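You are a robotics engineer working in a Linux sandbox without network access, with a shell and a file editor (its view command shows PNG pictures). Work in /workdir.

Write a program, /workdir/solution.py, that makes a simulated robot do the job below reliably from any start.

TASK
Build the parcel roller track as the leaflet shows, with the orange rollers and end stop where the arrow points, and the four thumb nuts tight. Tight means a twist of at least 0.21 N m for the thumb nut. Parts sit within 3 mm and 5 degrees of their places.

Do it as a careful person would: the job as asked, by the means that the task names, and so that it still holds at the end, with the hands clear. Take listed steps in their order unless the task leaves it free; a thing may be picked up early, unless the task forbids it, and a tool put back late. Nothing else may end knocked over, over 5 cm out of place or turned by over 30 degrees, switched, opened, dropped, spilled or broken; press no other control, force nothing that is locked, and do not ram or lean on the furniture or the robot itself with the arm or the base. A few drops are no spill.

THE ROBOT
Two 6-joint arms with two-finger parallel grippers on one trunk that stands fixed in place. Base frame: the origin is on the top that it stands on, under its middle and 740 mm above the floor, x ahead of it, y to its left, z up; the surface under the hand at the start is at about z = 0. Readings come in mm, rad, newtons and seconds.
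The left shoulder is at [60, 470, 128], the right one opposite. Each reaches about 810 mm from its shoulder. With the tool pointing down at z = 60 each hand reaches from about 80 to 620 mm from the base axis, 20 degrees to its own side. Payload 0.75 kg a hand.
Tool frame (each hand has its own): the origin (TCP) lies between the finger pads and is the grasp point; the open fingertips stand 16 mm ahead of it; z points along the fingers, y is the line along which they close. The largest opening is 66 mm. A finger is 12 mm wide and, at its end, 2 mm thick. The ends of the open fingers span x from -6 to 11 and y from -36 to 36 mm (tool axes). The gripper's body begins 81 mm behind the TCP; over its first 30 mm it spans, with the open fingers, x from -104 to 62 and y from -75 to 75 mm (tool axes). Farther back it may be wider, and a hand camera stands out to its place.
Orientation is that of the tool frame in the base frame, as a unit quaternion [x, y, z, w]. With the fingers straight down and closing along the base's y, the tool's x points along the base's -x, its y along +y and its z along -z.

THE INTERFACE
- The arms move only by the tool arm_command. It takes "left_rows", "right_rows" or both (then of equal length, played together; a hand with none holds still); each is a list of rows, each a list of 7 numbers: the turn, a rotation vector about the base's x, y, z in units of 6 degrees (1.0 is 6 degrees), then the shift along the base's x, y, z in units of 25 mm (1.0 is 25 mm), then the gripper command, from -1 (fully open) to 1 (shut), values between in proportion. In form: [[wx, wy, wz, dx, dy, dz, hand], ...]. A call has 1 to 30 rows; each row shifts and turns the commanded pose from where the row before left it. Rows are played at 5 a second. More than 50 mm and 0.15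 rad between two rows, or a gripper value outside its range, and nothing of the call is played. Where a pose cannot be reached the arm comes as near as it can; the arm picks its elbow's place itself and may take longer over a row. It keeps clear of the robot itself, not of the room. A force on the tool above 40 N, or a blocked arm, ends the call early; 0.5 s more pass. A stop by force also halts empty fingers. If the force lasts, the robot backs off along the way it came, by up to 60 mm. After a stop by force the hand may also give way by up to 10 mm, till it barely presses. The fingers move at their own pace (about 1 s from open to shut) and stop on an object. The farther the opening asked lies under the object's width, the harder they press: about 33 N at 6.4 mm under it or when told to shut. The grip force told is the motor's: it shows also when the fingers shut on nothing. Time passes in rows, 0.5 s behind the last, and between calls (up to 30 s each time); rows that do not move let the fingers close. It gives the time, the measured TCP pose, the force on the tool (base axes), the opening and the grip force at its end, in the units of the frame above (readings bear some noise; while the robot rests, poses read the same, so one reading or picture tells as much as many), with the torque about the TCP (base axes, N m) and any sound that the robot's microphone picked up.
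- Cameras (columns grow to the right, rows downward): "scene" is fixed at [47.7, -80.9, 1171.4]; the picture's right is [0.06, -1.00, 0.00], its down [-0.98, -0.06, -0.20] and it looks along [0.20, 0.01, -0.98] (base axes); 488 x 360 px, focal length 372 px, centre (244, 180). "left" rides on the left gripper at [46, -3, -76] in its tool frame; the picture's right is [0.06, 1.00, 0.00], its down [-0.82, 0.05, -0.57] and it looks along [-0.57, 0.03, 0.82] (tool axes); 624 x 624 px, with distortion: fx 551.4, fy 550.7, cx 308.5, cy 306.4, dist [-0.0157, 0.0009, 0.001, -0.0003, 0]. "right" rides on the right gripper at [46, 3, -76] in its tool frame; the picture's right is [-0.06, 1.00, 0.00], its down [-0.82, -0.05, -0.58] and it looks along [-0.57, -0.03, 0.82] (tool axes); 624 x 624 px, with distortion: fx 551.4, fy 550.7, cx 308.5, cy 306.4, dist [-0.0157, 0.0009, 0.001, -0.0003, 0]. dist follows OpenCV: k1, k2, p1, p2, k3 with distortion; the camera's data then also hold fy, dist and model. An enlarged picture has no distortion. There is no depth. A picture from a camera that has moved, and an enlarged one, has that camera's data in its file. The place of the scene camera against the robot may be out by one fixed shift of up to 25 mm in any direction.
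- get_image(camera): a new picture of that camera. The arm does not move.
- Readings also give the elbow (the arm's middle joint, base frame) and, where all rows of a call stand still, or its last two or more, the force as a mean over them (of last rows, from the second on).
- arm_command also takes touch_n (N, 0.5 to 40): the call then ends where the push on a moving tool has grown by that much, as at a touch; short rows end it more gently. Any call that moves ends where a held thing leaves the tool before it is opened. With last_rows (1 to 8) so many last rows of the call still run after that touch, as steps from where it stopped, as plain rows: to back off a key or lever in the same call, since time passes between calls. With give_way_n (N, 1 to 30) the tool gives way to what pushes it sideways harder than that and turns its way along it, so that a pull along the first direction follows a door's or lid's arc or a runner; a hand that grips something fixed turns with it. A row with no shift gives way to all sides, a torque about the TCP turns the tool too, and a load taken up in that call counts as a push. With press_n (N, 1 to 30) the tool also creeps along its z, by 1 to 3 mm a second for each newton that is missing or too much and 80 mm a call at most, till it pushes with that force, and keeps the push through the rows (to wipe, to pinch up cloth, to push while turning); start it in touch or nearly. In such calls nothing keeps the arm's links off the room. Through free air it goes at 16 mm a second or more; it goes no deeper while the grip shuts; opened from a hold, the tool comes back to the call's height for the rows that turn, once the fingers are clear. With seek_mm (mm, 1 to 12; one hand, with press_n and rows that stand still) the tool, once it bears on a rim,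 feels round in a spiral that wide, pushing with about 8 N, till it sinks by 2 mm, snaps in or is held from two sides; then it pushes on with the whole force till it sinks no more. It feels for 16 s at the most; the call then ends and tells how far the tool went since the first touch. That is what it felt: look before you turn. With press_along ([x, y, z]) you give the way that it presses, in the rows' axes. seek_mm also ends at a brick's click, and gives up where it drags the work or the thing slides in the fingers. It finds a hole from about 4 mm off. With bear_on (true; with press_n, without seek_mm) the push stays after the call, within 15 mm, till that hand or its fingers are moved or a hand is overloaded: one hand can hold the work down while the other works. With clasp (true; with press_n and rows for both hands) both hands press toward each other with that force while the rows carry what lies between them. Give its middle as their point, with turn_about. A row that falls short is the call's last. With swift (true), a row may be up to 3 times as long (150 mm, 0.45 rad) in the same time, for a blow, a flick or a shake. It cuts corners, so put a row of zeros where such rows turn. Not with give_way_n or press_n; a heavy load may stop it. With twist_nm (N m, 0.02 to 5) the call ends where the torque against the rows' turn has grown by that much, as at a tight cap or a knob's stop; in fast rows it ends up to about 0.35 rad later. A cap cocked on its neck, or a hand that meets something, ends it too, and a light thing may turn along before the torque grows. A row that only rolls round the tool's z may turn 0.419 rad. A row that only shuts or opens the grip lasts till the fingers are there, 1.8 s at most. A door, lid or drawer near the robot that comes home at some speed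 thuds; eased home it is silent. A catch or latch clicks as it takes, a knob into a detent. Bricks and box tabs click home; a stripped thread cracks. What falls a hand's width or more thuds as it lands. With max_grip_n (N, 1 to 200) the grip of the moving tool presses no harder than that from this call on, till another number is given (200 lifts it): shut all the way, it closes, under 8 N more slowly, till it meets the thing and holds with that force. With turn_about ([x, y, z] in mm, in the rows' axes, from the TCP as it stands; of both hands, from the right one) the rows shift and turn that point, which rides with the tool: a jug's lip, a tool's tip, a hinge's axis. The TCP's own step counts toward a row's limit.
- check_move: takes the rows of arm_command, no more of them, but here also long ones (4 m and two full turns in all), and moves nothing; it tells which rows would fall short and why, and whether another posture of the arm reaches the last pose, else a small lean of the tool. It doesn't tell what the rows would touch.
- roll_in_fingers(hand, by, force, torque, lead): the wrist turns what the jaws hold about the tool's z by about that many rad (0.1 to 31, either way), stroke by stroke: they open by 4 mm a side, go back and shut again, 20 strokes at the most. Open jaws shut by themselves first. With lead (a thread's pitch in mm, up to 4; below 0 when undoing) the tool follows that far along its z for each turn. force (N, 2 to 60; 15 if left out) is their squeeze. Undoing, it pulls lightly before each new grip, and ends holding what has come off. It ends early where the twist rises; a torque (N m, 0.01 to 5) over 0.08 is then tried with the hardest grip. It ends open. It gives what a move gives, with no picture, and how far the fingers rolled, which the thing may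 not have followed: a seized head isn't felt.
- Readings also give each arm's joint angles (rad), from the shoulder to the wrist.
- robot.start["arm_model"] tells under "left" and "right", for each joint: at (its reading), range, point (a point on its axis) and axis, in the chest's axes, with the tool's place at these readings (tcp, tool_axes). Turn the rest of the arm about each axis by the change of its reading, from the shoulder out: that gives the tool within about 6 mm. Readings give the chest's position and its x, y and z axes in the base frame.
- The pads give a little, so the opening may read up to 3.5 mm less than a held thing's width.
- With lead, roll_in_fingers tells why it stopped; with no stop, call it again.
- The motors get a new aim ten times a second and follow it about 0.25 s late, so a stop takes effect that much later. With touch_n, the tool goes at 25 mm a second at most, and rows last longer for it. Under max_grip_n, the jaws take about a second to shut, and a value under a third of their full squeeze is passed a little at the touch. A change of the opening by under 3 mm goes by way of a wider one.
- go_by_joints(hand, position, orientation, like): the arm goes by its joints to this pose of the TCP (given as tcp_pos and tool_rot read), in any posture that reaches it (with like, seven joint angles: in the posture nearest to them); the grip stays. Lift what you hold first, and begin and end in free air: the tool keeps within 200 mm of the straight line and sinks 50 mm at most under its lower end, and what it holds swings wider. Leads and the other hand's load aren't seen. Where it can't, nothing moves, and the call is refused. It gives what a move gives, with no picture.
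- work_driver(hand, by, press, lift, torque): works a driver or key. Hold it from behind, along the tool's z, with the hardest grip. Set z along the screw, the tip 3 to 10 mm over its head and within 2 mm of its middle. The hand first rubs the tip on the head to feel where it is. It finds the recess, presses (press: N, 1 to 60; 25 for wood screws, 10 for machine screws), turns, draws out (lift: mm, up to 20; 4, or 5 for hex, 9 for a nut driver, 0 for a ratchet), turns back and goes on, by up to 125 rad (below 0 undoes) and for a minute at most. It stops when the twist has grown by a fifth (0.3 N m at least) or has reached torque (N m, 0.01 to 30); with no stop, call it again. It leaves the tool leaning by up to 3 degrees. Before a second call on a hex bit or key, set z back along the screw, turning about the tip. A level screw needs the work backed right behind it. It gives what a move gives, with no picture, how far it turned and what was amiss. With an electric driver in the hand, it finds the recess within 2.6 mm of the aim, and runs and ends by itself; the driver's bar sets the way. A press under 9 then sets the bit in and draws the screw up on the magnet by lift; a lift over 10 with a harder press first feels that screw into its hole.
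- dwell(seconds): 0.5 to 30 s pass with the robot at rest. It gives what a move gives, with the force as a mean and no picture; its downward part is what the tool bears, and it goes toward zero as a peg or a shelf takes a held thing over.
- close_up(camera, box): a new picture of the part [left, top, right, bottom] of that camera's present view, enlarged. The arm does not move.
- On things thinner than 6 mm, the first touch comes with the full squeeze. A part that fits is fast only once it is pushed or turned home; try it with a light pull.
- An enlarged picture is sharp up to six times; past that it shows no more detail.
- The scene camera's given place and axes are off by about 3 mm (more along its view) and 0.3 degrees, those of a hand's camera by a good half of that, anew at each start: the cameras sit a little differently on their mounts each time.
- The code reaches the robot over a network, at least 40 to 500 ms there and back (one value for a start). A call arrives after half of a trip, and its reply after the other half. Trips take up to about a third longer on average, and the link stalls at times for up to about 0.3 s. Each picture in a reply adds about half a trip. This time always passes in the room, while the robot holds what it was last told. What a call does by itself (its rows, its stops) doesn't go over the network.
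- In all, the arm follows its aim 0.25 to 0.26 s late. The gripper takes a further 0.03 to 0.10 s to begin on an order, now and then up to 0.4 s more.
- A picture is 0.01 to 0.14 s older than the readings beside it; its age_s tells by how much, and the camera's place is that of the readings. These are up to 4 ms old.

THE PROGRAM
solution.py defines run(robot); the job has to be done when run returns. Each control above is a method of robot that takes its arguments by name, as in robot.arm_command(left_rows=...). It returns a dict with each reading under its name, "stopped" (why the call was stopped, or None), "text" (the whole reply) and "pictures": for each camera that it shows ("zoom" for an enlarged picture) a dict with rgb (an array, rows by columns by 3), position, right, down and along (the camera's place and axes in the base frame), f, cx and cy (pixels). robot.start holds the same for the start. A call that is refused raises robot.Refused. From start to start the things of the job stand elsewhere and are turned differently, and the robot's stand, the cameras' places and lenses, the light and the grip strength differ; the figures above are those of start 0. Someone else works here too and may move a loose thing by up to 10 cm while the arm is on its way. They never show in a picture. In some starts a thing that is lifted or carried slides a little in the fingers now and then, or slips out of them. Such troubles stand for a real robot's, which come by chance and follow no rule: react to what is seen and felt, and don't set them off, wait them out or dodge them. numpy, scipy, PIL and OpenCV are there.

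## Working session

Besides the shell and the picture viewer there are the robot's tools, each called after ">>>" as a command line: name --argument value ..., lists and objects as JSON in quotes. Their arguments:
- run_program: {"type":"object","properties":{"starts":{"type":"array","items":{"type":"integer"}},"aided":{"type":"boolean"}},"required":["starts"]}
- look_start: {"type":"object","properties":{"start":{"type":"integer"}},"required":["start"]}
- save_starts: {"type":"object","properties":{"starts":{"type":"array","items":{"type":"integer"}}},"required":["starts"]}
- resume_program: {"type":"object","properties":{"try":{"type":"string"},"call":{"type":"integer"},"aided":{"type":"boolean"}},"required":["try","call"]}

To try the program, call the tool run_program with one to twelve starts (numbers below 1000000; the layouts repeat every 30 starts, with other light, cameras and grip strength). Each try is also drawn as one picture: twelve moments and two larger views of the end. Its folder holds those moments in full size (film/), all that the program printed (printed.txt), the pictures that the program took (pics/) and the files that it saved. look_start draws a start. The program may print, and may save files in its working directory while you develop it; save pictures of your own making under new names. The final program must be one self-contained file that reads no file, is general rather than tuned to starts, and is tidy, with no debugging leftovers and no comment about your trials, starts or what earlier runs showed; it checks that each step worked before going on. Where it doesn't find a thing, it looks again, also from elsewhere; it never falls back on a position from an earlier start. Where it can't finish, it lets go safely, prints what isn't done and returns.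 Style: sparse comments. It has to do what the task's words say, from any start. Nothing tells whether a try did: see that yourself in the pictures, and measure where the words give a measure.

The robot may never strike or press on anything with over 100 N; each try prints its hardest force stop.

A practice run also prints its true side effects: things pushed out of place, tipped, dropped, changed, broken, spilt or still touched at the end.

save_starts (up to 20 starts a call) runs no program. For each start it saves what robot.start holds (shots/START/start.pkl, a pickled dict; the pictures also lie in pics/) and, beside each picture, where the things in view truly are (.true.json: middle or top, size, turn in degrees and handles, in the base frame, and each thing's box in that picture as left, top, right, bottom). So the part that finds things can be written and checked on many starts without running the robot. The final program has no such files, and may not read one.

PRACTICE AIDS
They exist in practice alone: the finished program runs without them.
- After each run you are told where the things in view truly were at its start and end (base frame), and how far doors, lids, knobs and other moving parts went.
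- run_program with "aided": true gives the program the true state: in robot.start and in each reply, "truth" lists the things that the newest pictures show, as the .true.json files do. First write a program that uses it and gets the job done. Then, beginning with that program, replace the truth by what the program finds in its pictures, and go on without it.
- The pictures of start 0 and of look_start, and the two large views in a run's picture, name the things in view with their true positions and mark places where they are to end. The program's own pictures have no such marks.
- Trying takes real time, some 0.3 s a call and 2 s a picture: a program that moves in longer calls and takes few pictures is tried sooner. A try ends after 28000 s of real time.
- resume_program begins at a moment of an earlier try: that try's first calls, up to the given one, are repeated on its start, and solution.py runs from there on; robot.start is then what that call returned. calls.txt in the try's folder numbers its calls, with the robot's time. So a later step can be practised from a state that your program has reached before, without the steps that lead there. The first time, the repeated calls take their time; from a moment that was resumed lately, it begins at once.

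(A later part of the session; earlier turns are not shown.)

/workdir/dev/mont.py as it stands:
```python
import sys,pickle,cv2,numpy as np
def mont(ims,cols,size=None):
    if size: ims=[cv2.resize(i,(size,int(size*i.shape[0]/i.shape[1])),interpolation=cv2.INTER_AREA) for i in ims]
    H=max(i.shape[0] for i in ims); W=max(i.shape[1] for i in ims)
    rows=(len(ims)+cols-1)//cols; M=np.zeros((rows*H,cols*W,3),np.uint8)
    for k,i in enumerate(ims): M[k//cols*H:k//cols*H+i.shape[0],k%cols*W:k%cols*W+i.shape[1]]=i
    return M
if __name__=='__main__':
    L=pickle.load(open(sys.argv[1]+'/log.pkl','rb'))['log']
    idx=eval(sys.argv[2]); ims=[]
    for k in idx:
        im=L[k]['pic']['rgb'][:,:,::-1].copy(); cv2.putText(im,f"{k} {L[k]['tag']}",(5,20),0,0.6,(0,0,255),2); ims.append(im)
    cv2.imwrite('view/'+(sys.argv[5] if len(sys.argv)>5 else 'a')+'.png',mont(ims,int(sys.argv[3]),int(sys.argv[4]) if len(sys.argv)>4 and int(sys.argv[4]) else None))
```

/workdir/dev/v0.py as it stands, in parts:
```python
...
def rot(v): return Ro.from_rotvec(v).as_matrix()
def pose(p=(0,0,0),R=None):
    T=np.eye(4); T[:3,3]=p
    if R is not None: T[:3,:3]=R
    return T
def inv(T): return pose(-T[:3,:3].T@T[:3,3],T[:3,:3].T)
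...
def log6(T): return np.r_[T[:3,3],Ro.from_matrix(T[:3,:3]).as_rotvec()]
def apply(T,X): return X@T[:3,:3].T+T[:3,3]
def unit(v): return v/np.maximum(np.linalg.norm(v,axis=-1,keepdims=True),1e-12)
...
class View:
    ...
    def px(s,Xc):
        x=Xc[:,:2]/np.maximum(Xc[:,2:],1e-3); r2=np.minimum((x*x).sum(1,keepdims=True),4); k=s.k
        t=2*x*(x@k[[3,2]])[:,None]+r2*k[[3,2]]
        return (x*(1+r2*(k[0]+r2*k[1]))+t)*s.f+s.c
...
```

View /workdir/start0/pics/000_scene.png

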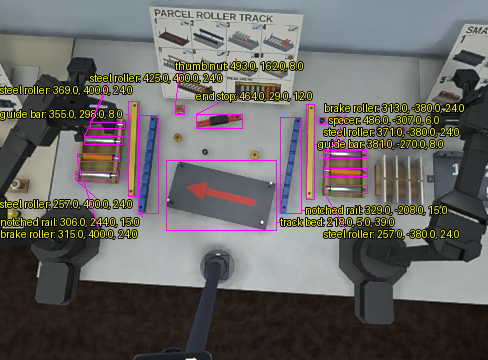

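```bash
cd /workdir; python3 -c "
import pickle,numpy as np,pprint
o,am,B=pickle.load(open('dev/008_start0.pkl','rb'))
pprint.pprint(am,width=200)
print(o[0].keys()); print([round(x['Q'],2) for x in o])
S=pickle.load(open('shots/0/start.pkl','rb')); print(S.keys()); print(S['text'][:3000])
"
```

```text
{'left': {'at': [0.6456, -0.08954, 0.0, 1.31441, -0.0007, 1.9319, 0.64438],
          'axis': [[0.0, 0.0, -1.0], [0.6017, 0.7987, 0.0], [0.0, 0.0, 0.0], [0.6017, 0.7987, 0.0], [-0.7514, 0.5661, -0.3391], [0.6015, 0.7989, 0.0007], [0.0117, -0.0097, 0.9999]],
          'point': [[60.0, 470.0, -48.0], [60.0, 470.0, 0.0], [60.0, 470.0, 0.0], [85.9, 450.5, 304.2], [236.2, 337.2, 372.0], [311.4, 280.6, 405.9], [310.1, 281.7, 301.2]],
          'range': [[-3.05433, 3.05433], [-1.81514, 1.22173], [0.0, 0.0], [0.03491, 3.10669], [-3.05433, 3.05433], [-1.8326, 2.19911], [-3.05433, 3.05433]],
          'slides': [False, False, False, False, False, False, False],
          'tcp': [309.1, 282.6, 206.2],
          'tool_axes': [[-0.9999, 0.0002, 0.0109], [0.0003, 1.0, 0.0097], [-0.0109, 0.0097, -0.9999]]},
 'right': {'at': [-0.35989, 0.03194, 0.0, 1.57865, -0.00279, 1.56015, -0.35692],
           'axis': [[0.0, 0.0, 1.0], [0.3521, 0.936, 0.0], [0.0, 0.0, 0.0], [0.3521, 0.936, 0.0], [0.9352, -0.3518, -0.0398], [0.352, 0.936, -0.0028], [-0.0282, 0.0076, -0.9996]],
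           'point': [[60.0, -470.0, -48.0], [60.0, -470.0, 0.0], [60.0, -470.0, 0.0], [124.7, -494.3, 298.0], [311.7, -564.7, 290.0], [405.2, -599.9, 286.1], [402.3, -599.1, 181.4]],
           'range': [[-3.05433, 3.05433], [-1.81514, 1.22173], [0.0, 0.0], [0.03491, 3.10669], [-3.05433, 3.05433], [-1.8326, 2.19911], [-3.05433, 3.05433]],
           'slides': [False, False, False, False, False, False, False],
           'tcp': [399.7, -598.4, 86.4],
           'tool_axes': [[-0.9996, 0.0035, 0.0275], [0.0037, 1.0, 0.0075], [-0.0274, 0.0076, -0.9996]]}}
dict_keys(['h', 'tool', 'cam', 'true', 'q', 'Q', 'H', 'cmd'])
[np.float64(0.7), np.float64(0.73), np.float64(0.61), np.float64(0.53), np.float64(0.87), np.float64(0.81), np.float64(0.6), np.float64(0.69), np.float64(0.7), np.float64(0.84), np.float64(0.69), np.float64(0.7), np.float64(0.77), np.float64(0.75), np.float64(0.77), np.float64(0.78), np.float64(0.78), np.float64(0.88), np.float64(0.78), np.float64(0.79), np.float64(0.75), np.float64(0.75), np.float64(0.73), np.float64(0.77), np.float64(0.35), np.float64(0.87), np.float64(0.76), np.float64(0.78), np.float64(0.7), np.float64(0.79), np.float64(0.66), np.float64(0.73), np.float64(0.94), np.float64(0.76), np.float64(0.68), np.float64(0.63), np.float64(0.7), np.float64(0.75), np.float64(0.78), np.float64(0.78), np.float64(0.74), np.float64(0.75), np.float64(0.85), np.float64(0.86)]
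dict_keys(['stopped', 'text', 'time', 'left_tcp_pos', 'left_tool_rot', 'left_force', 'left_moment', 'left_grip_width', 'left_grip_force', 'left_joint angles', 'left_elbow', 'right_tcp_pos', 'right_tool_rot', 'right_force', 'right_moment', 'right_grip_width', 'right_grip_force', 'right_joint angles', 'right_elbow', 'chest position', 'chest axes', 'pictures', 'arm_model'])
time: 0.0
left_tcp_pos: [309.1, 282.7, 334.2]
left_tool_rot: [0.0, 1.0, 0.005, -0.005]
left_force: [0.0, -0.5, -0.6]
left_moment: [-0.01, -0.01, 0.01]
left_grip_width: 66.1
left_grip_force: 0.1
left_joint angles: [0.646, -0.089, 0.0, 1.314, 0.0, 1.932, 0.644]
left_elbow: [86.4, 450.7, 433.3]
right_tcp_pos: [400.0, -598.2, 214.4]
right_tool_rot: [0.002, 1.0, 0.003, -0.014]
right_force: [0.2, 0.4, -0.1]
right_moment: [0.0, 0.0, 0.01]
right_grip_width: 66.1
right_grip_force: 0.0
right_joint angles: [-0.36, 0.031, 0.0, 1.58, -0.003, 1.56, -0.358]
right_elbow: [125.1, -494.1, 426.1]
chest position: [-0.1, 0.2, 127.9]
chest axes: [[1.0, 0.0004, 0.0], [-0.0004, 1.0, 0.0], [0.0, 0.0, 1.0]]
```

```bash
cd /workdir; cat > dev/f1.py <<'E'
import sys; sys.path.insert(0,'dev')
from v0 import *
import pickle
from scipy.optimize import least_squares
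np.set_printoptions(precision=2,suppress=True,linewidth=200)
IDX=[0,1,3,4,5,6]
def mk(am):
    at=np.array(am['at'])[IDX]; ax=unit(np.array(am['axis'])[IDX]); pt=np.array(am['point'])[IDX]+[0,0,128]
    U,_,V=np.linalg.svd(np.array(am['tool_axes']).T); T0=pose(np.array(am['tcp'])+[0,0,128],U@V)
    return at,ax,pt,T0
def fk(M,q):
    at,ax,pt,T0=M; T=np.eye(4); A=[];P=[]
    for i in range(6):
        A.append(T[:3,:3]@ax[i]); P.append(apply(T,pt[i]))
        R=rot(ax[i]*(q[i]-at[i])); T=T@pose(pt[i]-R@pt[i],R)
    return T@T0,np.array(A),np.array(P)
if __name__=='__main__':
  for n in (0,3,8,19):
    o,am,B=pickle.load(open('dev/008_start%d.pkl'%n,'rb'))
    for h in('left','right'):
        M=mk(am[h]); D=[x for x in o if x['h']==h and x['Q']>.55]
        e=np.array([log6(inv(fk(M,np.array(x['q'])[IDX])[0])@x['tool']) for x in D]); e[:,3:]*=57.3
        print(n,h,len(D),'fk-read',e.mean(0),e.std(0))
        def feats(x,mode):
            q=np.array(x['q'])[IDX]; T,A,P=fk(M,q); T=x['tool']
            # twist (tool frame) per joint
            Jw=np.c_[np.cross(A,T[:3,3]-P),A]; Jt=np.c_[Jw[:,:3]@T[:3,:3],Jw[:,3:]@T[:3,:3]].T
            cols=[Jt*.05]
            com=[(P[2]+P[1])/2,(P[4]+P[2])/2,apply(T,np.array([0,0,-120.]))]; ms=[1.0,.9,.9]
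            tau=np.array([sum(m*9.81e-3*np.cross(c-P[i],[0,0,-1])@A[i] for k,(c,m) in enumerate(zip(com,ms)) if i<=[1,2,5][k]) for i in range(6)])
            if 'g' in mode: cols.append(Jt*tau*.01)
            if 't' in mode: cols.append(np.diag([2,2,2,.005,.005,.005]))
            if 'b' in mode:
                E=np.eye(3); Jb=np.r_[np.c_[E,np.zeros((3,3))]*1.5,np.c_[np.cross(E,T[:3,3]-P[1]),E]*.005]; cols.append(np.c_[Jb[:,:3]@T[:3,:3],Jb[:,3:]@T[:3,:3]].T)
            if 's' in mode: cols.append(Jt*q*.01)
            if 'c' in mode: cols+= [Jt*np.sin(q)*.01,Jt*np.cos(q)*.01]
            if 'l' in mode:
                for a,b in((1,2),(2,4)): cols.append(np.r_[unit(P[b]-P[a])@T[:3,:3],0,0,0][:,None]*1.5)
            if 'a' in mode:
                for i in range(6):
                    u=unit(np.cross(A[i],A[i-1]+1e-3)); 
                    for w in (u,np.cross(A[i],u)): cols.append(np.r_[np.cross(w,T[:3,3]-P[i])@T[:3,:3],w@T[:3,:3]][:,None]*.003)
            return np.hstack(cols)
        Y=np.array([log6(inv(x['tool'])@x['true']@inv(x['cam'])@x['tool']) for x in D]); W=np.array([1,1,1,300,300,300])/.3
        for mode in ('t','tg','tgb','tgbs','tgbc','tgbl','tgba','tgbslca'):
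            F=np.array([feats(x,mode) for x in D]); w=np.ones(len(D))
            def fit(m):
                A=(F[m]*W[:,None]*w[m,None,None]).reshape(-1,F.shape[2]); return np.linalg.solve(A.T@A+np.eye(A.shape[1]),A.T@(Y[m]*W*w[m,None]).ravel())
            for it in range(4):
                th=fit(np.arange(len(D))); r=(Y-F@th)*W; rr=np.linalg.norm(r,axis=1); w=1/np.sqrt(1+(rr/(2*np.median(rr)))**4)
            loo=np.array([Y[i]-F[i]@fit(np.arange(len(D))!=i) for i in range(len(D))]); loo[:,3:]*=57.3
            print('   %-8s'%mode,np.median(abs(loo),0)*1.48, th[:6]*.05*57.3, th[6:12] if 'g' in mode else '')
E
python3 dev/f1.py
```

```text
0 left 21 fk-read [ 0.02  0.03  0.02 -0.01 -0.01 -0.01] [0.2  0.21 0.24 0.05 0.07 0.06]
   t        [0.33 0.54 0.77 0.07 0.15 0.07] [-0.7  -0.28  0.21  2.17 -0.07 -0.51] 
   tg       [0.31 0.53 0.83 0.09 0.14 0.08] [-0.7  -0.32  1.33  2.18 -0.02 -0.52] [ 0.    0.01 -0.52  0.53  0.3  -0.  ]
   tgb      [0.33 0.44 0.72 0.08 0.07 0.06] [-0.54 -0.27  0.16  2.03  0.1  -0.35] [ 0.    0.   -0.13 -0.19  0.07 -0.  ]
   tgbs     [0.37 0.47 0.82 0.09 0.1  0.05] [-0.59 -0.16 -0.07  2.03  0.29 -0.34] [ 0.   -0.05 -0.07  0.1  -0.15  0.  ]
   tgbc     [0.31 0.47 0.63 0.1  0.1  0.04] [-0.62 -0.01 -0.05  2.22  0.1  -0.31] [ 0.   -0.02 -0.11  0.08 -0.17 -0.  ]
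   tgbl     [0.35 0.44 0.74 0.08 0.07 0.06] [-0.54 -0.3   0.16  2.03  0.1  -0.35] [ 0.    0.   -0.12 -0.19  0.07 -0.  ]
   tgba     [0.31 0.43 0.69 0.06 0.05 0.06] [-0.49 -0.26  0.39  2.03 -0.   -0.28] [ 0.    0.   -0.27 -0.5  -0.06  0.  ]
   tgbslca  [0.33 0.39 0.68 0.06 0.08 0.05] [-0.72  0.33  0.24  2.08  0.07 -0.27] [ 0.   -0.14 -0.17  0.02 -0.36 -0.  ]
0 right 21 fk-read [-0.01  0.01  0.04  0.03  0.01  0.01] [0.24 0.18 0.27 0.05 0.07 0.07]
   t        [0.58 0.84 1.38 0.15 0.12 0.08] [ 1.49  0.63 -0.4  -3.41  0.15 -1.27] 
   tg       [0.81 0.71 1.4  0.13 0.12 0.1 ] [ 1.5   0.71 -3.44 -3.41  0.07 -1.26] [ 0.   -0.02  1.39 -0.53 -1.52 -0.01]
   tgb      [0.41 0.34 0.4  0.11 0.07 0.04] [ 1.13  0.42 -0.52 -3.09  0.07 -1.65] [ 0.   -0.01  0.23 -0.3  -0.76 -0.  ]
   tgbs     [0.43 0.31 0.43 0.1  0.07 0.04] [ 1.12  0.57 -0.69 -3.09  0.29 -1.65] [ 0.   -0.07  0.36 -0.05 -1.2  -0.01]
   tgbc     [0.41 0.36 0.47 0.1  0.08 0.04] [ 1.14  0.79 -0.83 -2.78  0.12 -1.63] [ 0.   -0.04  0.29 -0.09 -1.11 -0.01]
   tgbl     [0.39 0.35 0.36 0.11 0.07 0.04] [ 1.12  0.45 -0.7  -3.09  0.08 -1.65] [ 0.   -0.01  0.3  -0.33 -0.8  -0.01]
   tgba     [0.4  0.24 0.48 0.1  0.07 0.04] [ 1.1   0.47 -0.59 -3.03  0.19 -1.65] [ 0.   -0.02  0.24 -0.16 -0.72 -0.  ]
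   tgbslca  [0.44 0.28 0.52 0.11 0.07 0.05] [ 1.22  0.76 -1.17 -2.76  0.26 -1.64] [ 0.   -0.04  0.36 -0.01 -0.94 -0.01]
3 left 21 fk-read [ 0.03 -0.02 -0.   -0.01  0.01 -0.  ] [0.28 0.29 0.35 0.05 0.07 0.06]
   t        [0.56 0.7  0.53 0.16 0.09 0.06] [ 1.29  0.24 -0.18 -2.92 -0.54  1.38] 
   tg       [0.62 0.67 0.51 0.13 0.1  0.09] [ 1.29  0.24 -0.5  -2.91 -0.48  1.38] [ 0.   -0.    0.12  0.77  0.21  0.  ]
   tgb      [0.31 0.41 0.39 0.08 0.05 0.05] [ 0.9   0.15 -0.59 -2.78 -0.39  1.  ] [ 0.   -0.01  0.12  0.18 -0.13  0.01]
   tgbs     [0.34 0.41 0.43 0.09 0.05 0.04] [ 0.87  0.17 -0.77 -2.78 -0.31  1.  ] [ 0.   -0.02  0.16  0.2  -0.31  0.01]
   tgbc     [0.35 0.42 0.44 0.09 0.05 0.05] [ 0.96  0.24 -0.8  -2.55 -0.27  1.03] [ 0.   -0.03  0.16  0.15 -0.35  0.  ]
   tgbl     [0.32 0.38 0.37 0.08 0.04 0.05] [ 0.9   0.21 -0.67 -2.78 -0.4   1.  ] [ 0.   -0.02  0.14  0.2  -0.22  0.01]
   tgba     [0.32 0.39 0.27 0.07 0.06 0.03] [ 0.89  0.12 -0.29 -2.76 -0.36  1.05] [ 0.    0.   -0.04 -0.02 -0.12  0.01]
   tgbslca  [0.35 0.44 0.31 0.08 0.04 0.04] [ 0.99  0.51 -0.85 -2.55 -0.3   1.09] [ 0.   -0.03  0.03  0.15 -0.41  0.  ]
3 right 22 fk-read [-0.03  0.04 -0.04  0.02 -0.01 -0.02] [0.25 0.23 0.26 0.06 0.05 0.08]
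   t        [1.14 1.31 1.31 0.14 0.14 0.06] [-0.54 -0.98  1.03  2.81 -1.84  0.7 ] 
   tg       [0.98 1.14 0.81 0.21 0.24 0.06] [-0.5  -1.46  3.98  2.78 -1.68  0.77] [ 0.    0.13 -1.35  0.51  1.66  0.03]
   tgb      [0.41 0.47 0.51 0.06 0.08 0.05] [-0.95  0.13  0.4   2.93 -1.76  0.3 ] [ 0.   -0.02 -0.16 -0.44 -0.17  0.02]
   tgbs     [0.45 0.41 0.5  0.07 0.08 0.06] [-1.03  0.34  0.42  2.93 -1.72  0.3 ] [ 0.   -0.11 -0.19 -0.44 -0.15  0.02]
   tgbc     [0.47 0.43 0.53 0.08 0.08 0.05] [-1.13  0.47  0.86  2.75 -1.75  0.3 ] [ 0.   -0.04 -0.4  -0.51 -0.21  0.02]
   tgbl     [0.44 0.47 0.52 0.06 0.08 0.05] [-0.95  0.13  0.41  2.93 -1.76  0.3 ] [ 0.   -0.02 -0.17 -0.44 -0.17  0.02]
   tgba     [0.46 0.23 0.41 0.07 0.09 0.03] [-0.91  0.13  0.41  2.89 -1.74  0.27] [ 0.   -0.02 -0.2  -0.5  -0.16  0.  ]
   tgbslca  [0.41 0.32 0.46 0.11 0.06 0.05] [-1.24  0.6   0.66  2.66 -1.72  0.24] [ 0.   -0.07 -0.42 -0.38 -0.21  0.01]
8 left 21 fk-read [ 0.05 -0.02 -0.05  0.   -0.02  0.02] [0.18 0.21 0.31 0.08 0.07 0.08]
   t        [0.72 1.24 1.7  0.13 0.2  0.12] [ 0.44 -0.59  0.73  1.13 -2.23  0.96] 
   tg       [0.73 1.25 1.57 0.14 0.26 0.1 ] [ 0.43 -0.8   1.    1.15 -2.17  0.95] [ 0.    0.06 -0.14  0.78  0.19  0.03]
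   tgb      [0.5  0.31 0.52 0.11 0.11 0.03] [-0.44  0.07  0.38  1.08 -1.69  0.18] [ 0.   -0.03 -0.44 -0.49 -0.32  0.  ]
   tgbs     [0.36 0.39 0.54 0.11 0.11 0.04] [-0.33  0.15  0.33  1.08 -1.68  0.18] [ 0.   -0.04 -0.39 -0.11 -0.38  0.  ]
   tgbc     [0.39 0.39 0.53 0.1  0.12 0.04] [-0.22  0.43  0.2   0.88 -1.68  0.19] [ 0.   -0.07 -0.44 -0.12 -0.27  0.01]
   tgbl     [0.33 0.27 0.53 0.11 0.11 0.03] [-0.43  0.16  0.23  1.07 -1.69  0.19] [ 0.   -0.03 -0.41 -0.5  -0.31  0.  ]
   tgba     [0.28 0.28 0.49 0.09 0.11 0.04] [-0.47  0.13  0.34  1.09 -1.48  0.23] [ 0.   -0.03 -0.46 -0.47 -0.23 -0.  ]
   tgbslca  [0.38 0.41 0.49 0.09 0.1  0.06] [-0.31  0.35 -0.26  0.77 -1.63  0.2 ] [ 0.   -0.02 -0.47 -0.12  0.25  0.01]
8 right 22 fk-read [ 0.07  0.02  0.08 -0.    0.03 -0.02] [0.23 0.23 0.21 0.07 0.05 0.07]
   t        [0.72 0.86 0.58 0.07 0.1  0.04] [ 0.78 -0.16  0.09 -1.11 -0.94  0.23] 
   tg       [0.69 0.84 0.57 0.08 0.12 0.03] [ 0.79 -0.19 -0.35 -1.14 -1.    0.23] [ 0.    0.01  0.22 -0.35 -0.62  0.02]
   tgb      [0.3  0.4  0.54 0.06 0.1  0.03] [ 0.45 -0.16 -0.24 -1.18 -0.97 -0.09] [ 0.   -0.02  0.11 -0.47 -0.53  0.01]
   tgbs     [0.28 0.42 0.52 0.08 0.08 0.03] [ 0.55 -0.38 -0.25 -1.15 -0.6  -0.08] [ 0.    0.06  0.15 -0.05 -1.45  0.01]
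   tgbc     [0.35 0.36 0.51 0.08 0.08 0.06] [ 0.71 -0.48 -0.32 -0.74 -1.05 -0.01] [ 0.    0.03  0.15 -0.03 -1.39  0.01]
   tgbl     [0.24 0.45 0.64 0.07 0.09 0.03] [ 0.44  0.03 -0.47 -1.18 -0.97 -0.09] [ 0.   -0.05  0.17 -0.38 -0.68  0.01]
   tgba     [0.29 0.31 0.8  0.06 0.09 0.02] [ 0.33 -0.07 -0.26 -1.2  -0.8  -0.1 ] [ 0.   -0.03  0.14 -0.51 -0.76  0.02]
   tgbslca  [0.29 0.27 0.66 0.07 0.08 0.03] [ 0.64 -0.26 -0.37 -0.87 -1.04 -0.05] [ 0.    0.06  0.06  0.12 -1.01  0.01]
19 left 19 fk-read [-0.02 -0.05  0.05  0.02 -0.01 -0.01] [0.18 0.19 0.25 0.07 0.07 0.06]
   t        [3.13 2.7  1.17 0.29 0.32 0.13] [-2.12  0.69 -1.32  3.42  3.07 -4.45] 
   tg       [3.66 2.39 1.03 0.26 0.34 0.13] [-2.14  1.   -2.7   3.43  2.93 -4.46] [ 0.   -0.1   0.65 -0.22 -1.49  0.02]
   tgb      [0.69 0.62 0.76 0.07 0.09 0.08] [-0.82 -0.01  0.18  3.51  2.58 -3.23] [ 0.   -0.01 -0.21 -0.78 -0.61  0.01]
   tgbs     [0.51 0.5  0.51 0.07 0.11 0.09] [-0.77  0.63  0.99  3.5   2.94 -3.27] [ 0.   -0.23 -0.22  0.06 -1.19 -0.  ]
   tgbc     [0.53 0.49 0.61 0.08 0.1  0.12] [-0.78  0.67  0.4   3.84  2.52 -3.27] [ 0.   -0.18 -0.3  -0.03 -1.14 -0.  ]
   tgbl     [0.6  0.47 0.38 0.08 0.09 0.08] [-0.88  0.23  0.03  3.48  2.63 -3.27] [ 0.   -0.03 -0.25 -0.9  -0.47  0.01]
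   tgba     [0.61 0.65 0.66 0.14 0.09 0.11] [-0.91  0.12  0.14  3.43  2.82 -3.09] [ 0.   -0.05 -0.24 -0.61 -0.55 -0.  ]
   tgbslca  [0.36 0.61 0.47 0.09 0.1  0.12] [-0.41  0.85 -0.9   3.45  2.93 -3.26] [ 0.   -0.2   0.12 -0.05 -1.08 -0.  ]
19 right 20 fk-read [-0.04 -0.   -0.03  0.01  0.01 -0.  ] [0.21 0.25 0.21 0.05 0.06 0.08]
   t        [0.48 0.36 1.1  0.11 0.08 0.05] [-0.43 -0.47  0.13  1.51 -0.43  1.22] 
   tg       [0.52 0.47 1.09 0.1  0.09 0.05] [-0.43 -0.51  0.25  1.52 -0.47  1.23] [ 0.    0.01 -0.03  0.38 -0.68  0.  ]
   tgb      [0.24 0.31 0.32 0.06 0.06 0.03] [-0.32 -0.58  0.01  1.25 -0.29  1.38] [ 0.   -0.   -0.14 -0.42 -0.09 -0.  ]
   tgbs     [0.24 0.25 0.35 0.06 0.05 0.04] [-0.34 -0.48 -0.31  1.25 -0.18  1.38] [ 0.   -0.03 -0.05 -0.11 -0.41 -0.  ]
   tgbc     [0.25 0.28 0.36 0.06 0.05 0.03] [-0.23 -0.45 -0.17  1.34 -0.34  1.4 ] [ 0.   -0.03 -0.1  -0.12 -0.36  0.  ]
   tgbl     [0.25 0.32 0.34 0.07 0.05 0.03] [-0.31 -0.51 -0.13  1.25 -0.29  1.38] [ 0.   -0.01 -0.09 -0.37 -0.2  -0.  ]
   tgba     [0.25 0.39 0.34 0.06 0.05 0.03] [-0.35 -0.57 -0.01  1.28 -0.18  1.38] [ 0.   -0.01 -0.16 -0.52 -0.12 -0.01]
   tgbslca  [0.23 0.39 0.31 0.06 0.03 0.03] [-0.24 -0.39 -0.6   1.34 -0.28  1.41] [ 0.   -0.05 -0.07 -0.21 -0.33 -0.01]
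```

```bash
cd /workdir; python3 -c "
import sys; sys.path.insert(0,'dev')
from f1 import *
np.set_printoptions(precision=3,suppress=True,linewidth=220)
for n in range(30):
    S=pickle.load(open('shots/%d/start.pkl'%n,'rb')); p=S['pictures']['scene']; l=S['pictures']['left']
    tool=pose(S['left_tcp_pos'],Ro.from_quat(S['left_tool_rot']).as_matrix()); m=inv(tool)@View(l).T
    print(n,S['chest position'],np.round(S['chest axes'][0],3),'scene',np.round(p['position']),np.round(p['along'],2),round(p['f']),'mount',np.round(m[:3,3],1),np.round(m[:3,2],3),round(l['f']), np.round(S['left_tcp_pos']),np.round(S['right_tcp_pos']))
print(S['left_tool_rot'],S['left_joint angles'],l['position'],l['right'])
for h in ('left','right'):
    M=mk(S['arm_model'][h]); T,A,P=fk(M,np.zeros(6)); print(T,A,P,sep='\n')
"
```

```text
0 [-0.1, 0.2, 127.9] [1. 0. 0.] scene [  48.  -81. 1171.] [ 0.2   0.01 -0.98] 372 mount [ 46.   -2.1 -76. ] [-0.575  0.034  0.818] 551 [309. 283. 334.] [ 400. -598.  214.]
1 [0.0, 0.1, 128.0] [1. 0. 0.] scene [  -7.  146. 1217.] [ 0.18 -0.05 -0.98] 430 mount [ 46.2  -3.6 -76. ] [-0.573  0.036  0.819] 551 [332. 499. 338.] [ 395. -469.  203.]
2 [0.2, -0.0, 127.9] [1. 0. 0.] scene [ -77.  185. 1105.] [ 0.32 -0.08 -0.94] 455 mount [ 47.1  -3.3 -75.8] [-0.573  0.037  0.818] 551 [408. 442. 252.] [350. -44. 227.]
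3 [0.0, 0.0, 127.9] [1. 0. 0.] scene [ -51. -289. 1406.] [ 0.23  0.26 -0.94] 491 mount [ 47.5  -2.8 -76.1] [-0.573  0.034  0.819] 551 [372. 413. 252.] [ 395. -471.  204.]
4 [-0.0, -0.2, 127.9] [1. 0. 0.] scene [  71. -136. 1074.] [ 0.2   0.22 -0.95] 360 mount [ 45.9  -2.8 -75.9] [-0.574  0.032  0.818] 551 [310. 350. 312.] [289.  -6. 227.]
5 [-0.1, -0.1, 127.8] [1. 0. 0.] scene [-149.    5. 1377.] [ 0.34  0.02 -0.94] 494 mount [ 46.6  -3.3 -76.1] [-0.574  0.033  0.818] 551 [372. 386. 262.] [289.  -5. 227.]
6 [0.1, -0.1, 128.1] [1. 0. 0.] scene [  92. -235. 1056.] [ 0.17  0.29 -0.94] 322 mount [ 45.9  -2.3 -75.9] [-0.573  0.035  0.818] 551 [343. 306. 228.] [285. -44. 261.]
7 [-0.1, -0.2, 128.1] [1. 0. 0.] scene [  11.   74. 1073.] [ 0.25 -0.02 -0.97] 457 mount [ 47.2  -3.8 -76. ] [-0.573  0.035  0.819] 551 [325. 263. 266.] [350. -49. 226.]
8 [0.2, -0.0, 128.1] [1. 0. 0.] scene [   5.   76. 1118.] [ 0.19 -0.03 -0.98] 385 mount [ 46.   -2.1 -76.1] [-0.573  0.034  0.819] 551 [356. 390. 292.] [ 397. -469.  287.]
9 [0.2, 0.0, 128.2] [1. 0. 0.] scene [-101.   83. 1391.] [ 0.28 -0.04 -0.96] 494 mount [ 45.5  -3.6 -76.3] [-0.574  0.036  0.818] 551 [268. 232. 321.] [287. -25. 226.]
10 [0.1, 0.1, 127.9] [1. 0. 0.] scene [  21.  168. 1061.] [ 0.24 -0.06 -0.97] 400 mount [ 45.6  -2.4 -76.1] [-0.573  0.036  0.819] 551 [274. 224. 315.] [285. -45. 258.]
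11 [0.1, -0.1, 128.1] [1. 0. 0.] scene [-118.  230. 1385.] [ 0.28 -0.1  -0.95] 494 mount [ 45.9  -3.7 -76. ] [-0.573  0.035  0.819] 551 [276. 223. 310.] [351. -41. 226.]
12 [-0.1, 0.1, 128.1] [1. 0. 0.] scene [  69.   74. 1121.] [ 0.15 -0.04 -0.99] 419 mount [ 46.3  -2.  -76.1] [-0.574  0.032  0.818] 551 [287. 394. 320.] [ 396. -471.  203.]
13 [0.0, 0.1, 128.0] [1. 0. 0.] scene [ 28. 653. 805.] [ 0.29 -0.57 -0.77] 388 mount [ 46.3  -2.1 -75.9] [-0.571  0.033  0.82 ] 551 [273. 225. 331.] [351. -42. 226.]
14 [0.1, 0.1, 128.1] [1. 0. 0.] scene [  51.   33. 1105.] [ 0.18  0.   -0.98] 431 mount [ 46.9  -2.  -76.3] [-0.573  0.034  0.819] 551 [282. 309. 358.] [286. -38. 265.]
15 [-0.1, 0.1, 128.1] [1. 0. 0.] scene [-260.   21. 1408.] [ 0.37  0.01 -0.93] 494 mount [ 45.8  -2.1 -76. ] [-0.576  0.035  0.817] 551 [345. 358. 313.] [ 396. -470.  204.]
16 [-0.1, -0.1, 128.0] [1. 0. 0.] scene [  22.   16. 1120.] [ 0.19  0.01 -0.98] 379 mount [ 46.4  -3.3 -76. ] [-0.572  0.034  0.819] 551 [362. 418. 318.] [ 396. -470.  204.]
17 [-0.1, 0.1, 128.0] [1. 0. 0.] scene [  93.   28. 1101.] [ 0.15  0.01 -0.99] 441 mount [ 46.2  -1.9 -76. ] [-0.575  0.036  0.817] 551 [366. 402. 272.] [288. -27. 249.]
18 [0.0, -0.2, 127.9] [1. 0. 0.] scene [  11.  -34. 1088.] [ 0.29  0.05 -0.96] 383 mount [ 47.   -3.7 -76. ] [-0.575  0.035  0.818] 551 [330. 323. 279.] [ 395. -470.  203.]
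19 [0.0, -0.0, 127.9] [1. 0. 0.] scene [  60.   34. 1151.] [ 0.19  0.01 -0.98] 381 mount [ 46.2  -3.3 -75.9] [-0.574  0.034  0.818] 551 [318. 439. 356.] [ 396. -470.  204.]
20 [-0.1, -0.2, 128.0] [1. 0. 0.] scene [  85.  -61. 1119.] [ 0.26  0.13 -0.96] 360 mount [ 47.   -3.  -76.1] [-0.573  0.034  0.819] 551 [288. 418. 345.] [ 396. -470.  204.]
21 [-0.1, 0.0, 128.0] [1. 0. 0.] scene [  55. -282. 1048.] [ 0.18  0.33 -0.93] 327 mount [ 46.2  -2.3 -76.1] [-0.574  0.033  0.818] 551 [327. 320. 318.] [288. -21. 227.]
22 [0.0, 0.0, 128.0] [1. 0. 0.] scene [ -23.  136. 1055.] [ 0.28 -0.05 -0.96] 434 mount [ 46.9  -2.1 -76.1] [-0.573  0.035  0.819] 551 [298. 294. 302.] [286. -42. 267.]
23 [0.1, 0.0, 128.0] [1. 0. 0.] scene [  42. -511.  919.] [ 0.23  0.5  -0.84] 345 mount [ 46.9  -3.2 -76.2] [-0.573  0.034  0.819] 551 [388. 326. 229.] [347. -66. 227.]
24 [-0.3, 0.1, 127.9] [1. 0. 0.] scene [  10. -200. 1086.] [ 0.28  0.23 -0.93] 387 mount [ 46.4  -3.6 -75.9] [-0.574  0.035  0.818] 551 [265. 324. 355.] [ 395. -471.  203.]
25 [0.1, -0.0, 127.9] [1. 0. 0.] scene [  59. -264. 1082.] [ 0.19  0.27 -0.94] 387 mount [ 47.4  -2.7 -76.1] [-0.573  0.036  0.819] 551 [316. 274. 294.] [288. -22. 226.]
26 [-0.1, 0.1, 128.0] [1. 0. 0.] scene [   1.  203. 1087.] [ 0.2  -0.04 -0.98] 404 mount [ 46.6  -3.5 -76.3] [-0.573  0.034  0.819] 551 [365. 438. 286.] [ 397. -470.  282.]
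27 [0.1, 0.1, 128.2] [1. 0. 0.] scene [  10.   44. 1130.] [ 0.25 -0.01 -0.97] 467 mount [ 45.8  -2.7 -76. ] [-0.575  0.035  0.818] 551 [321. 268. 285.] [ 396. -608.  219.]
28 [0.1, -0.2, 127.9] [1. 0. 0.] scene [-132. -467.  897.] [ 0.4   0.5  -0.77] 449 mount [ 47.3  -2.9 -76.3] [-0.574  0.034  0.818] 551 [325. 315. 295.] [ 396. -470.  204.]
29 [-0.1, -0.1, 128.0] [1. 0. 0.] scene [-123.  156. 1077.] [ 0.33 -0.07 -0.94] 395 mount [ 46.4  -3.5 -76.1] [-0.575  0.033  0.818] 551 [396. 445. 268.] [ 396. -469.  263.]
[0.0, 1.0, 0.002, -0.007] [0.077, -0.059, 0.0, 1.506, -0.002, 1.709, 0.075] [350.3 441.  344.9] [-0.06   0.998  0.003]
[[  1.      0.001  -0.001 119.487]
 [ -0.001   1.      0.    470.055]
 [  0.001  -0.      1.    927.776]
 [  0.      0.      0.      1.   ]]
[[ 0.  0. -1.]
 [ 0.  1.  0.]
 [ 0.  1. -0.]
 [ 0. -0. -1.]
 [ 0.  1. -0.]
 [ 0. -0. -1.]]
[[ 60.    470.     80.   ]
 [ 60.    470.    128.   ]
 [119.519 469.971 427.998]
 [119.47  469.995 628.004]
 [119.502 469.961 728.055]
 [119.529 470.042 832.766]]
[[   1.      -0.001   -0.001  119.502]
 [   0.001    1.      -0.    -469.976]
 [   0.001    0.       1.     927.787]
 [   0.       0.       0.       1.   ]]
[[ 0.  0.  1.]
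 [-0.  1.  0.]
 [-0.  1.  0.]
 [ 0.  0.  1.]
 [-0.  1. -0.]
 [ 0. -0.  1.]]
[[  60.    -470.      80.   ]
 [  60.    -470.     128.   ]
 [ 119.536 -470.043  427.997]
 [ 119.515 -470.039  628.014]
 [ 119.56  -469.987  728.067]
 [ 119.562 -469.971  832.778]]
```

```bash
cd /workdir; python3 dev/mont.py runs/007_start0 "range(13)" 4 400 a; python3 -c "
import pickle
L=pickle.load(open('runs/007_start0/log.pkl','rb'))['log']
for i,l in enumerate(L): print(i,l['tag'],l['cam'],l['box'],l['read']['left_grip_width'],l['read']['right_grip_width'],l['read']['left_tcp_pos'],l['read']['right_tcp_pos'])
"
```

```text
0 a right None 66.1 66.1 [269.3, 150.6, 173.8] [269.2, -173.9, 189.8]
1 a scene None 66.1 66.1 [269.3, 150.6, 173.8] [269.2, -173.9, 189.8]
2 b right None 66.1 66.1 [267.6, 151.6, 169.9] [269.5, -173.8, 190.3]
3 bz right [156, 156, 468, 468] 66.1 66.1 [267.6, 151.6, 169.9] [269.5, -173.8, 190.3]
4 g-1.00 left None 66.1 66.1 [267.7, 151.5, 169.9] [269.7, -173.7, 190.5]
5 g-0.50 left None 50.3 66.1 [268.0, 151.7, 169.9] [269.8, -173.5, 190.6]
6 g0.00 left None 33.1 66.1 [268.2, 151.9, 170.1] [269.9, -173.4, 190.7]
7 gz right [156, 156, 468, 468] 33.1 66.1 [268.2, 151.9, 170.1] [269.9, -173.4, 190.7]
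8 g0.20 left None 26.0 66.1 [268.5, 151.5, 170.0] [270.0, -173.3, 190.8]
9 g0.45 left None 18.2 66.1 [267.7, 152.0, 170.1] [269.9, -173.0, 190.7]
10 g0.70 left None 10.2 66.1 [268.0, 151.6, 169.9] [270.0, -172.9, 190.7]
11 g1.00 left None 0.0 66.1 [268.6, 151.3, 169.6] [270.0, -172.8, 190.7]
12 gz right [156, 156, 468, 468] 0.0 66.1 [268.6, 151.3, 169.6] [270.0, -172.8, 190.7]
13 pre left None 36.0 66.1 [307.3, 245.2, 58.2] [270.1, -172.6, 190.7]
14 at left None 36.0 66.1 [306.0, 244.8, 19.9] [270.1, -172.5, 190.7]
15 shut left None 17.4 66.1 [306.5, 244.4, 19.7] [270.1, -172.5, 190.7]
16 up left None 17.4 66.1 [306.0, 244.0, 120.4] [270.1, -172.5, 190.7]
17 bed left None 17.3 66.1 [274.2, -2.1, 125.2] [230.1, -300.9, 229.3]
18 bed right None 17.3 66.1 [274.2, -2.1, 125.2] [230.1, -300.9, 229.3]
19 bed scene [150, 120, 300, 240] 17.3 66.1 [274.2, -2.1, 125.2] [230.1, -300.9, 229.3]
20 bed left None 17.3 66.1 [274.7, -3.1, 109.4] [230.2, -301.0, 229.6]
21 pre left None 36.5 66.1 [306.8, 245.5, 57.8] [230.7, -301.2, 231.3]
22 at left None 36.5 66.1 [306.1, 244.7, 20.6] [230.7, -301.3, 231.5]
23 shut left None 17.5 66.1 [305.9, 245.5, 19.6] [230.6, -301.2, 231.2]
24 up left None 17.5 66.1 [305.4, 245.2, 121.6] [230.6, -301.2, 231.3]
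25 bed left None 17.5 66.1 [275.0, -0.2, 123.9] [230.6, -301.3, 231.4]
26 bed right None 17.5 66.1 [275.0, -0.2, 123.9] [230.6, -301.3, 231.4]
27 bed scene [150, 120, 300, 240] 17.5 66.1 [275.0, -0.2, 123.9] [230.6, -301.3, 231.4]
28 bed left None 17.5 66.1 [275.9, -2.4, 108.8] [230.6, -301.4, 231.5]
```

View /workdir/view/a.png

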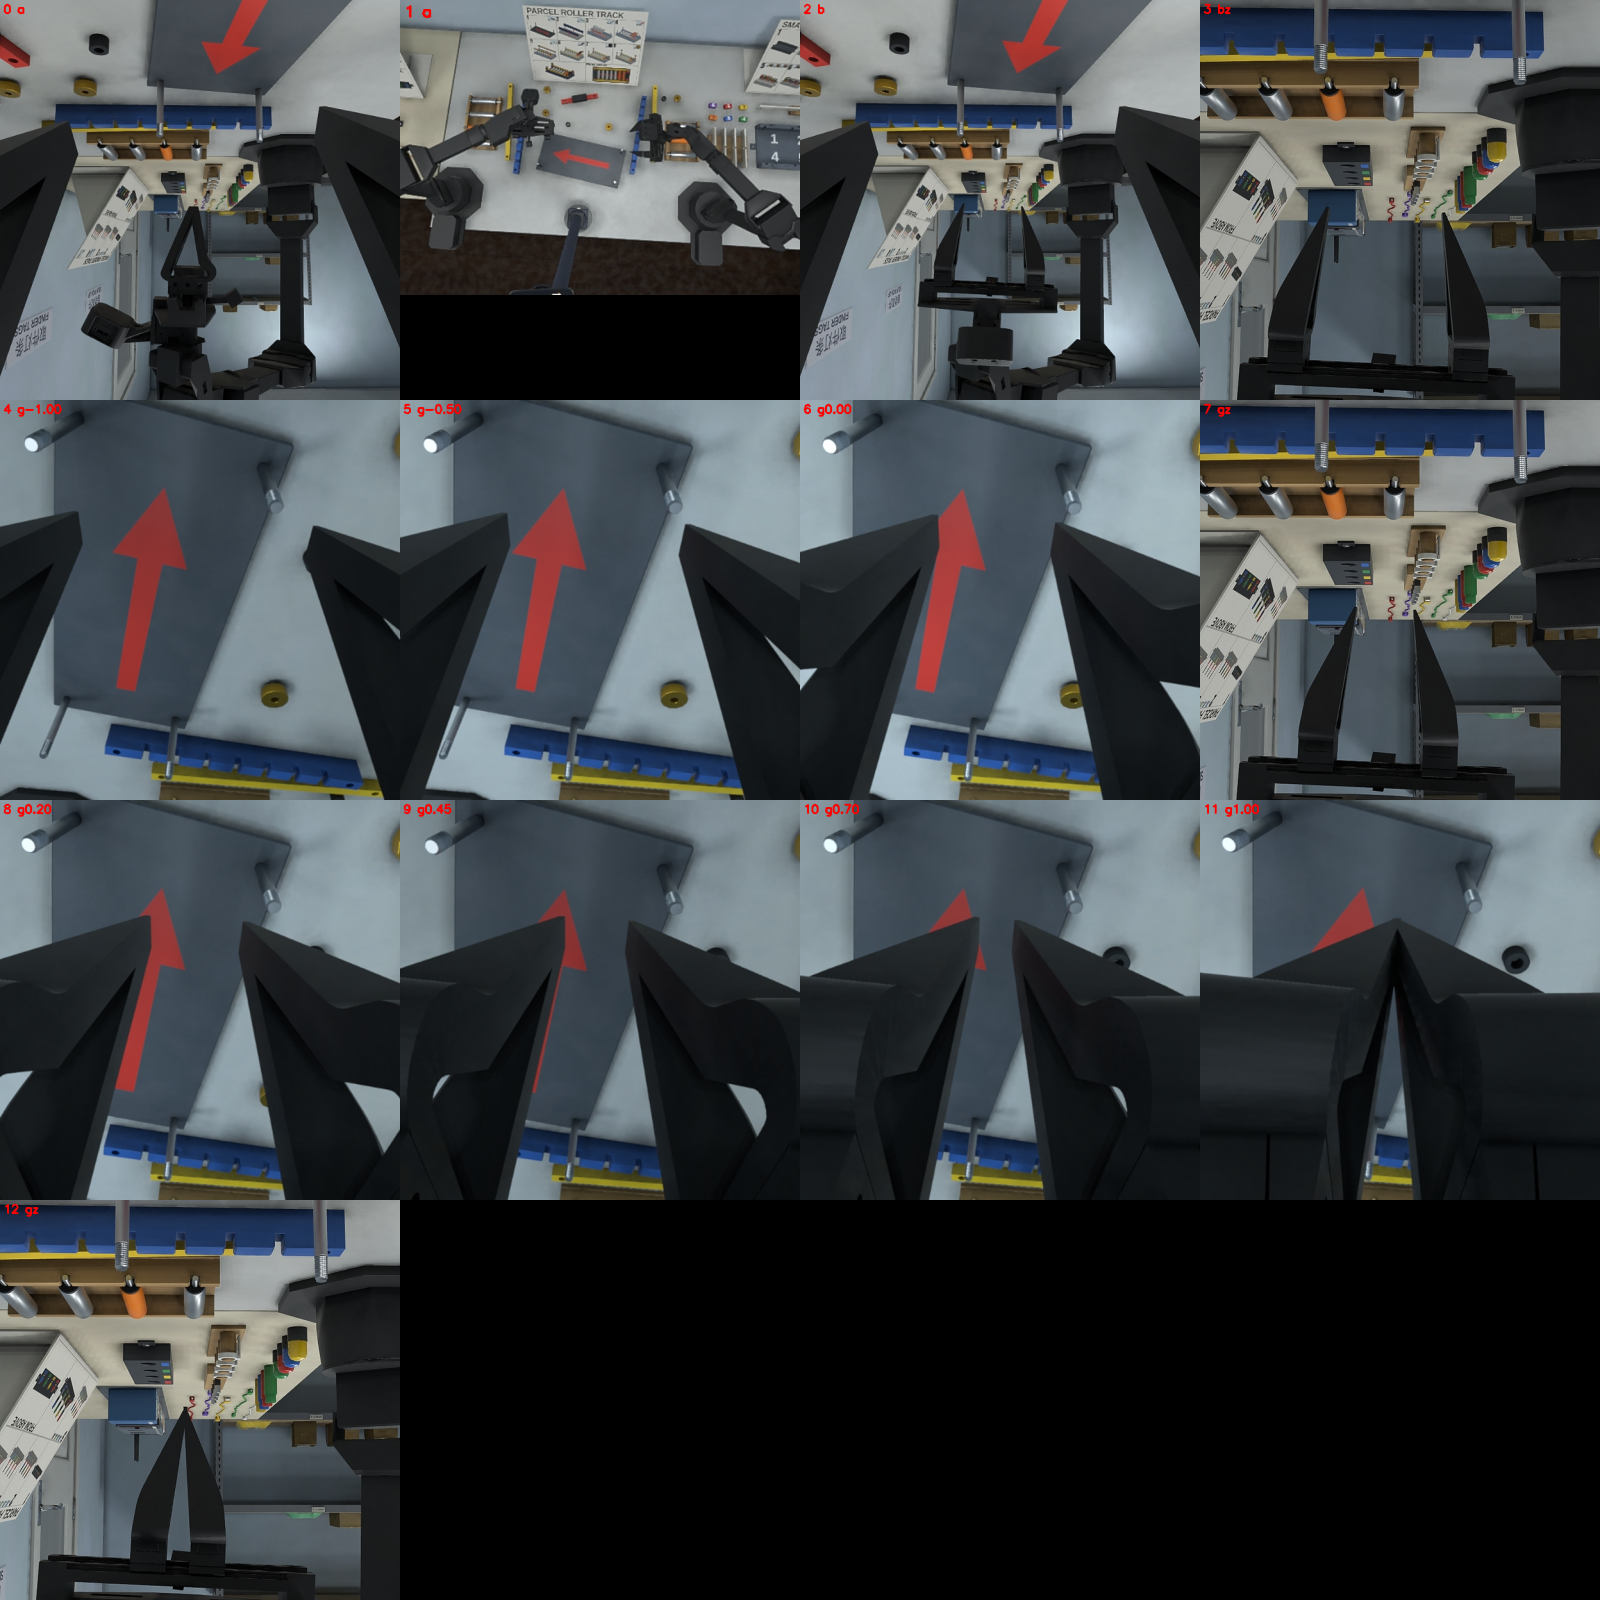

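```bash
cd /workdir; cat > dev/f2.py <<'E'
import sys; sys.path.insert(0,'dev')
from v0 import *; import pickle
from mont import mont
L=pickle.load(open('runs/007_start0/log.pkl','rb'))['log']
ims=[]
for k,ax,rng in((0,0,(-150,130,-260,40)),(3,1,(-100,100,-130,40)),(7,1,(-100,100,-130,40)),(12,1,(-100,100,-130,40))):
    l=L[k]; v=View(l['pic']); T=pose(l['read']['left_tcp_pos'],Ro.from_quat(l['read']['left_tool_rot']).as_matrix())
    s=3 if k==0 else 4
    a,z=np.meshgrid(np.arange(rng[0],rng[1],1/s),np.arange(rng[2],rng[3],1/s)); X=np.zeros(a.shape+(3,)); X[...,ax]=a; X[...,2]=z
    print(apply(inv(T),v.T[:3,3]))
    u=v.px(apply(inv(v.T)@T,X.reshape(-1,3))).reshape(a.shape+(2,)).astype(np.float32)
    im=cv2.remap(v.rgb[:,:,::-1],u[...,0],u[...,1],cv2.INTER_CUBIC); im=(255*(im/255)**.6).astype(np.uint8).copy()
    for g in range(-260,140,20):
        if rng[0]<=g<rng[1]: cv2.line(im,((g-rng[0])*s,0),((g-rng[0])*s,2000),(0,0,255),1); cv2.putText(im,str(g),((g-rng[0])*s,12),0,.45,(0,255,255),1)
        if rng[2]<=g<rng[3]: cv2.line(im,(0,(g-rng[2])*s),(2000,(g-rng[2])*s),(0,0,255),1); cv2.putText(im,str(g),(0,(g-rng[2])*s),0,.45,(0,255,255),1)
    ims.append(im)
cv2.imwrite('view/a.png',mont(ims,2))
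E
python3 dev/f2.py
```

```text
[   1.96197383 -413.46044484  -27.3828635 ]
[-4.14101669e+02 -2.80110665e-01 -3.24899849e+01]
[-413.85918011   -0.55449231  -34.64277095]
[-413.00311191   -0.80012003  -33.48132854]
```

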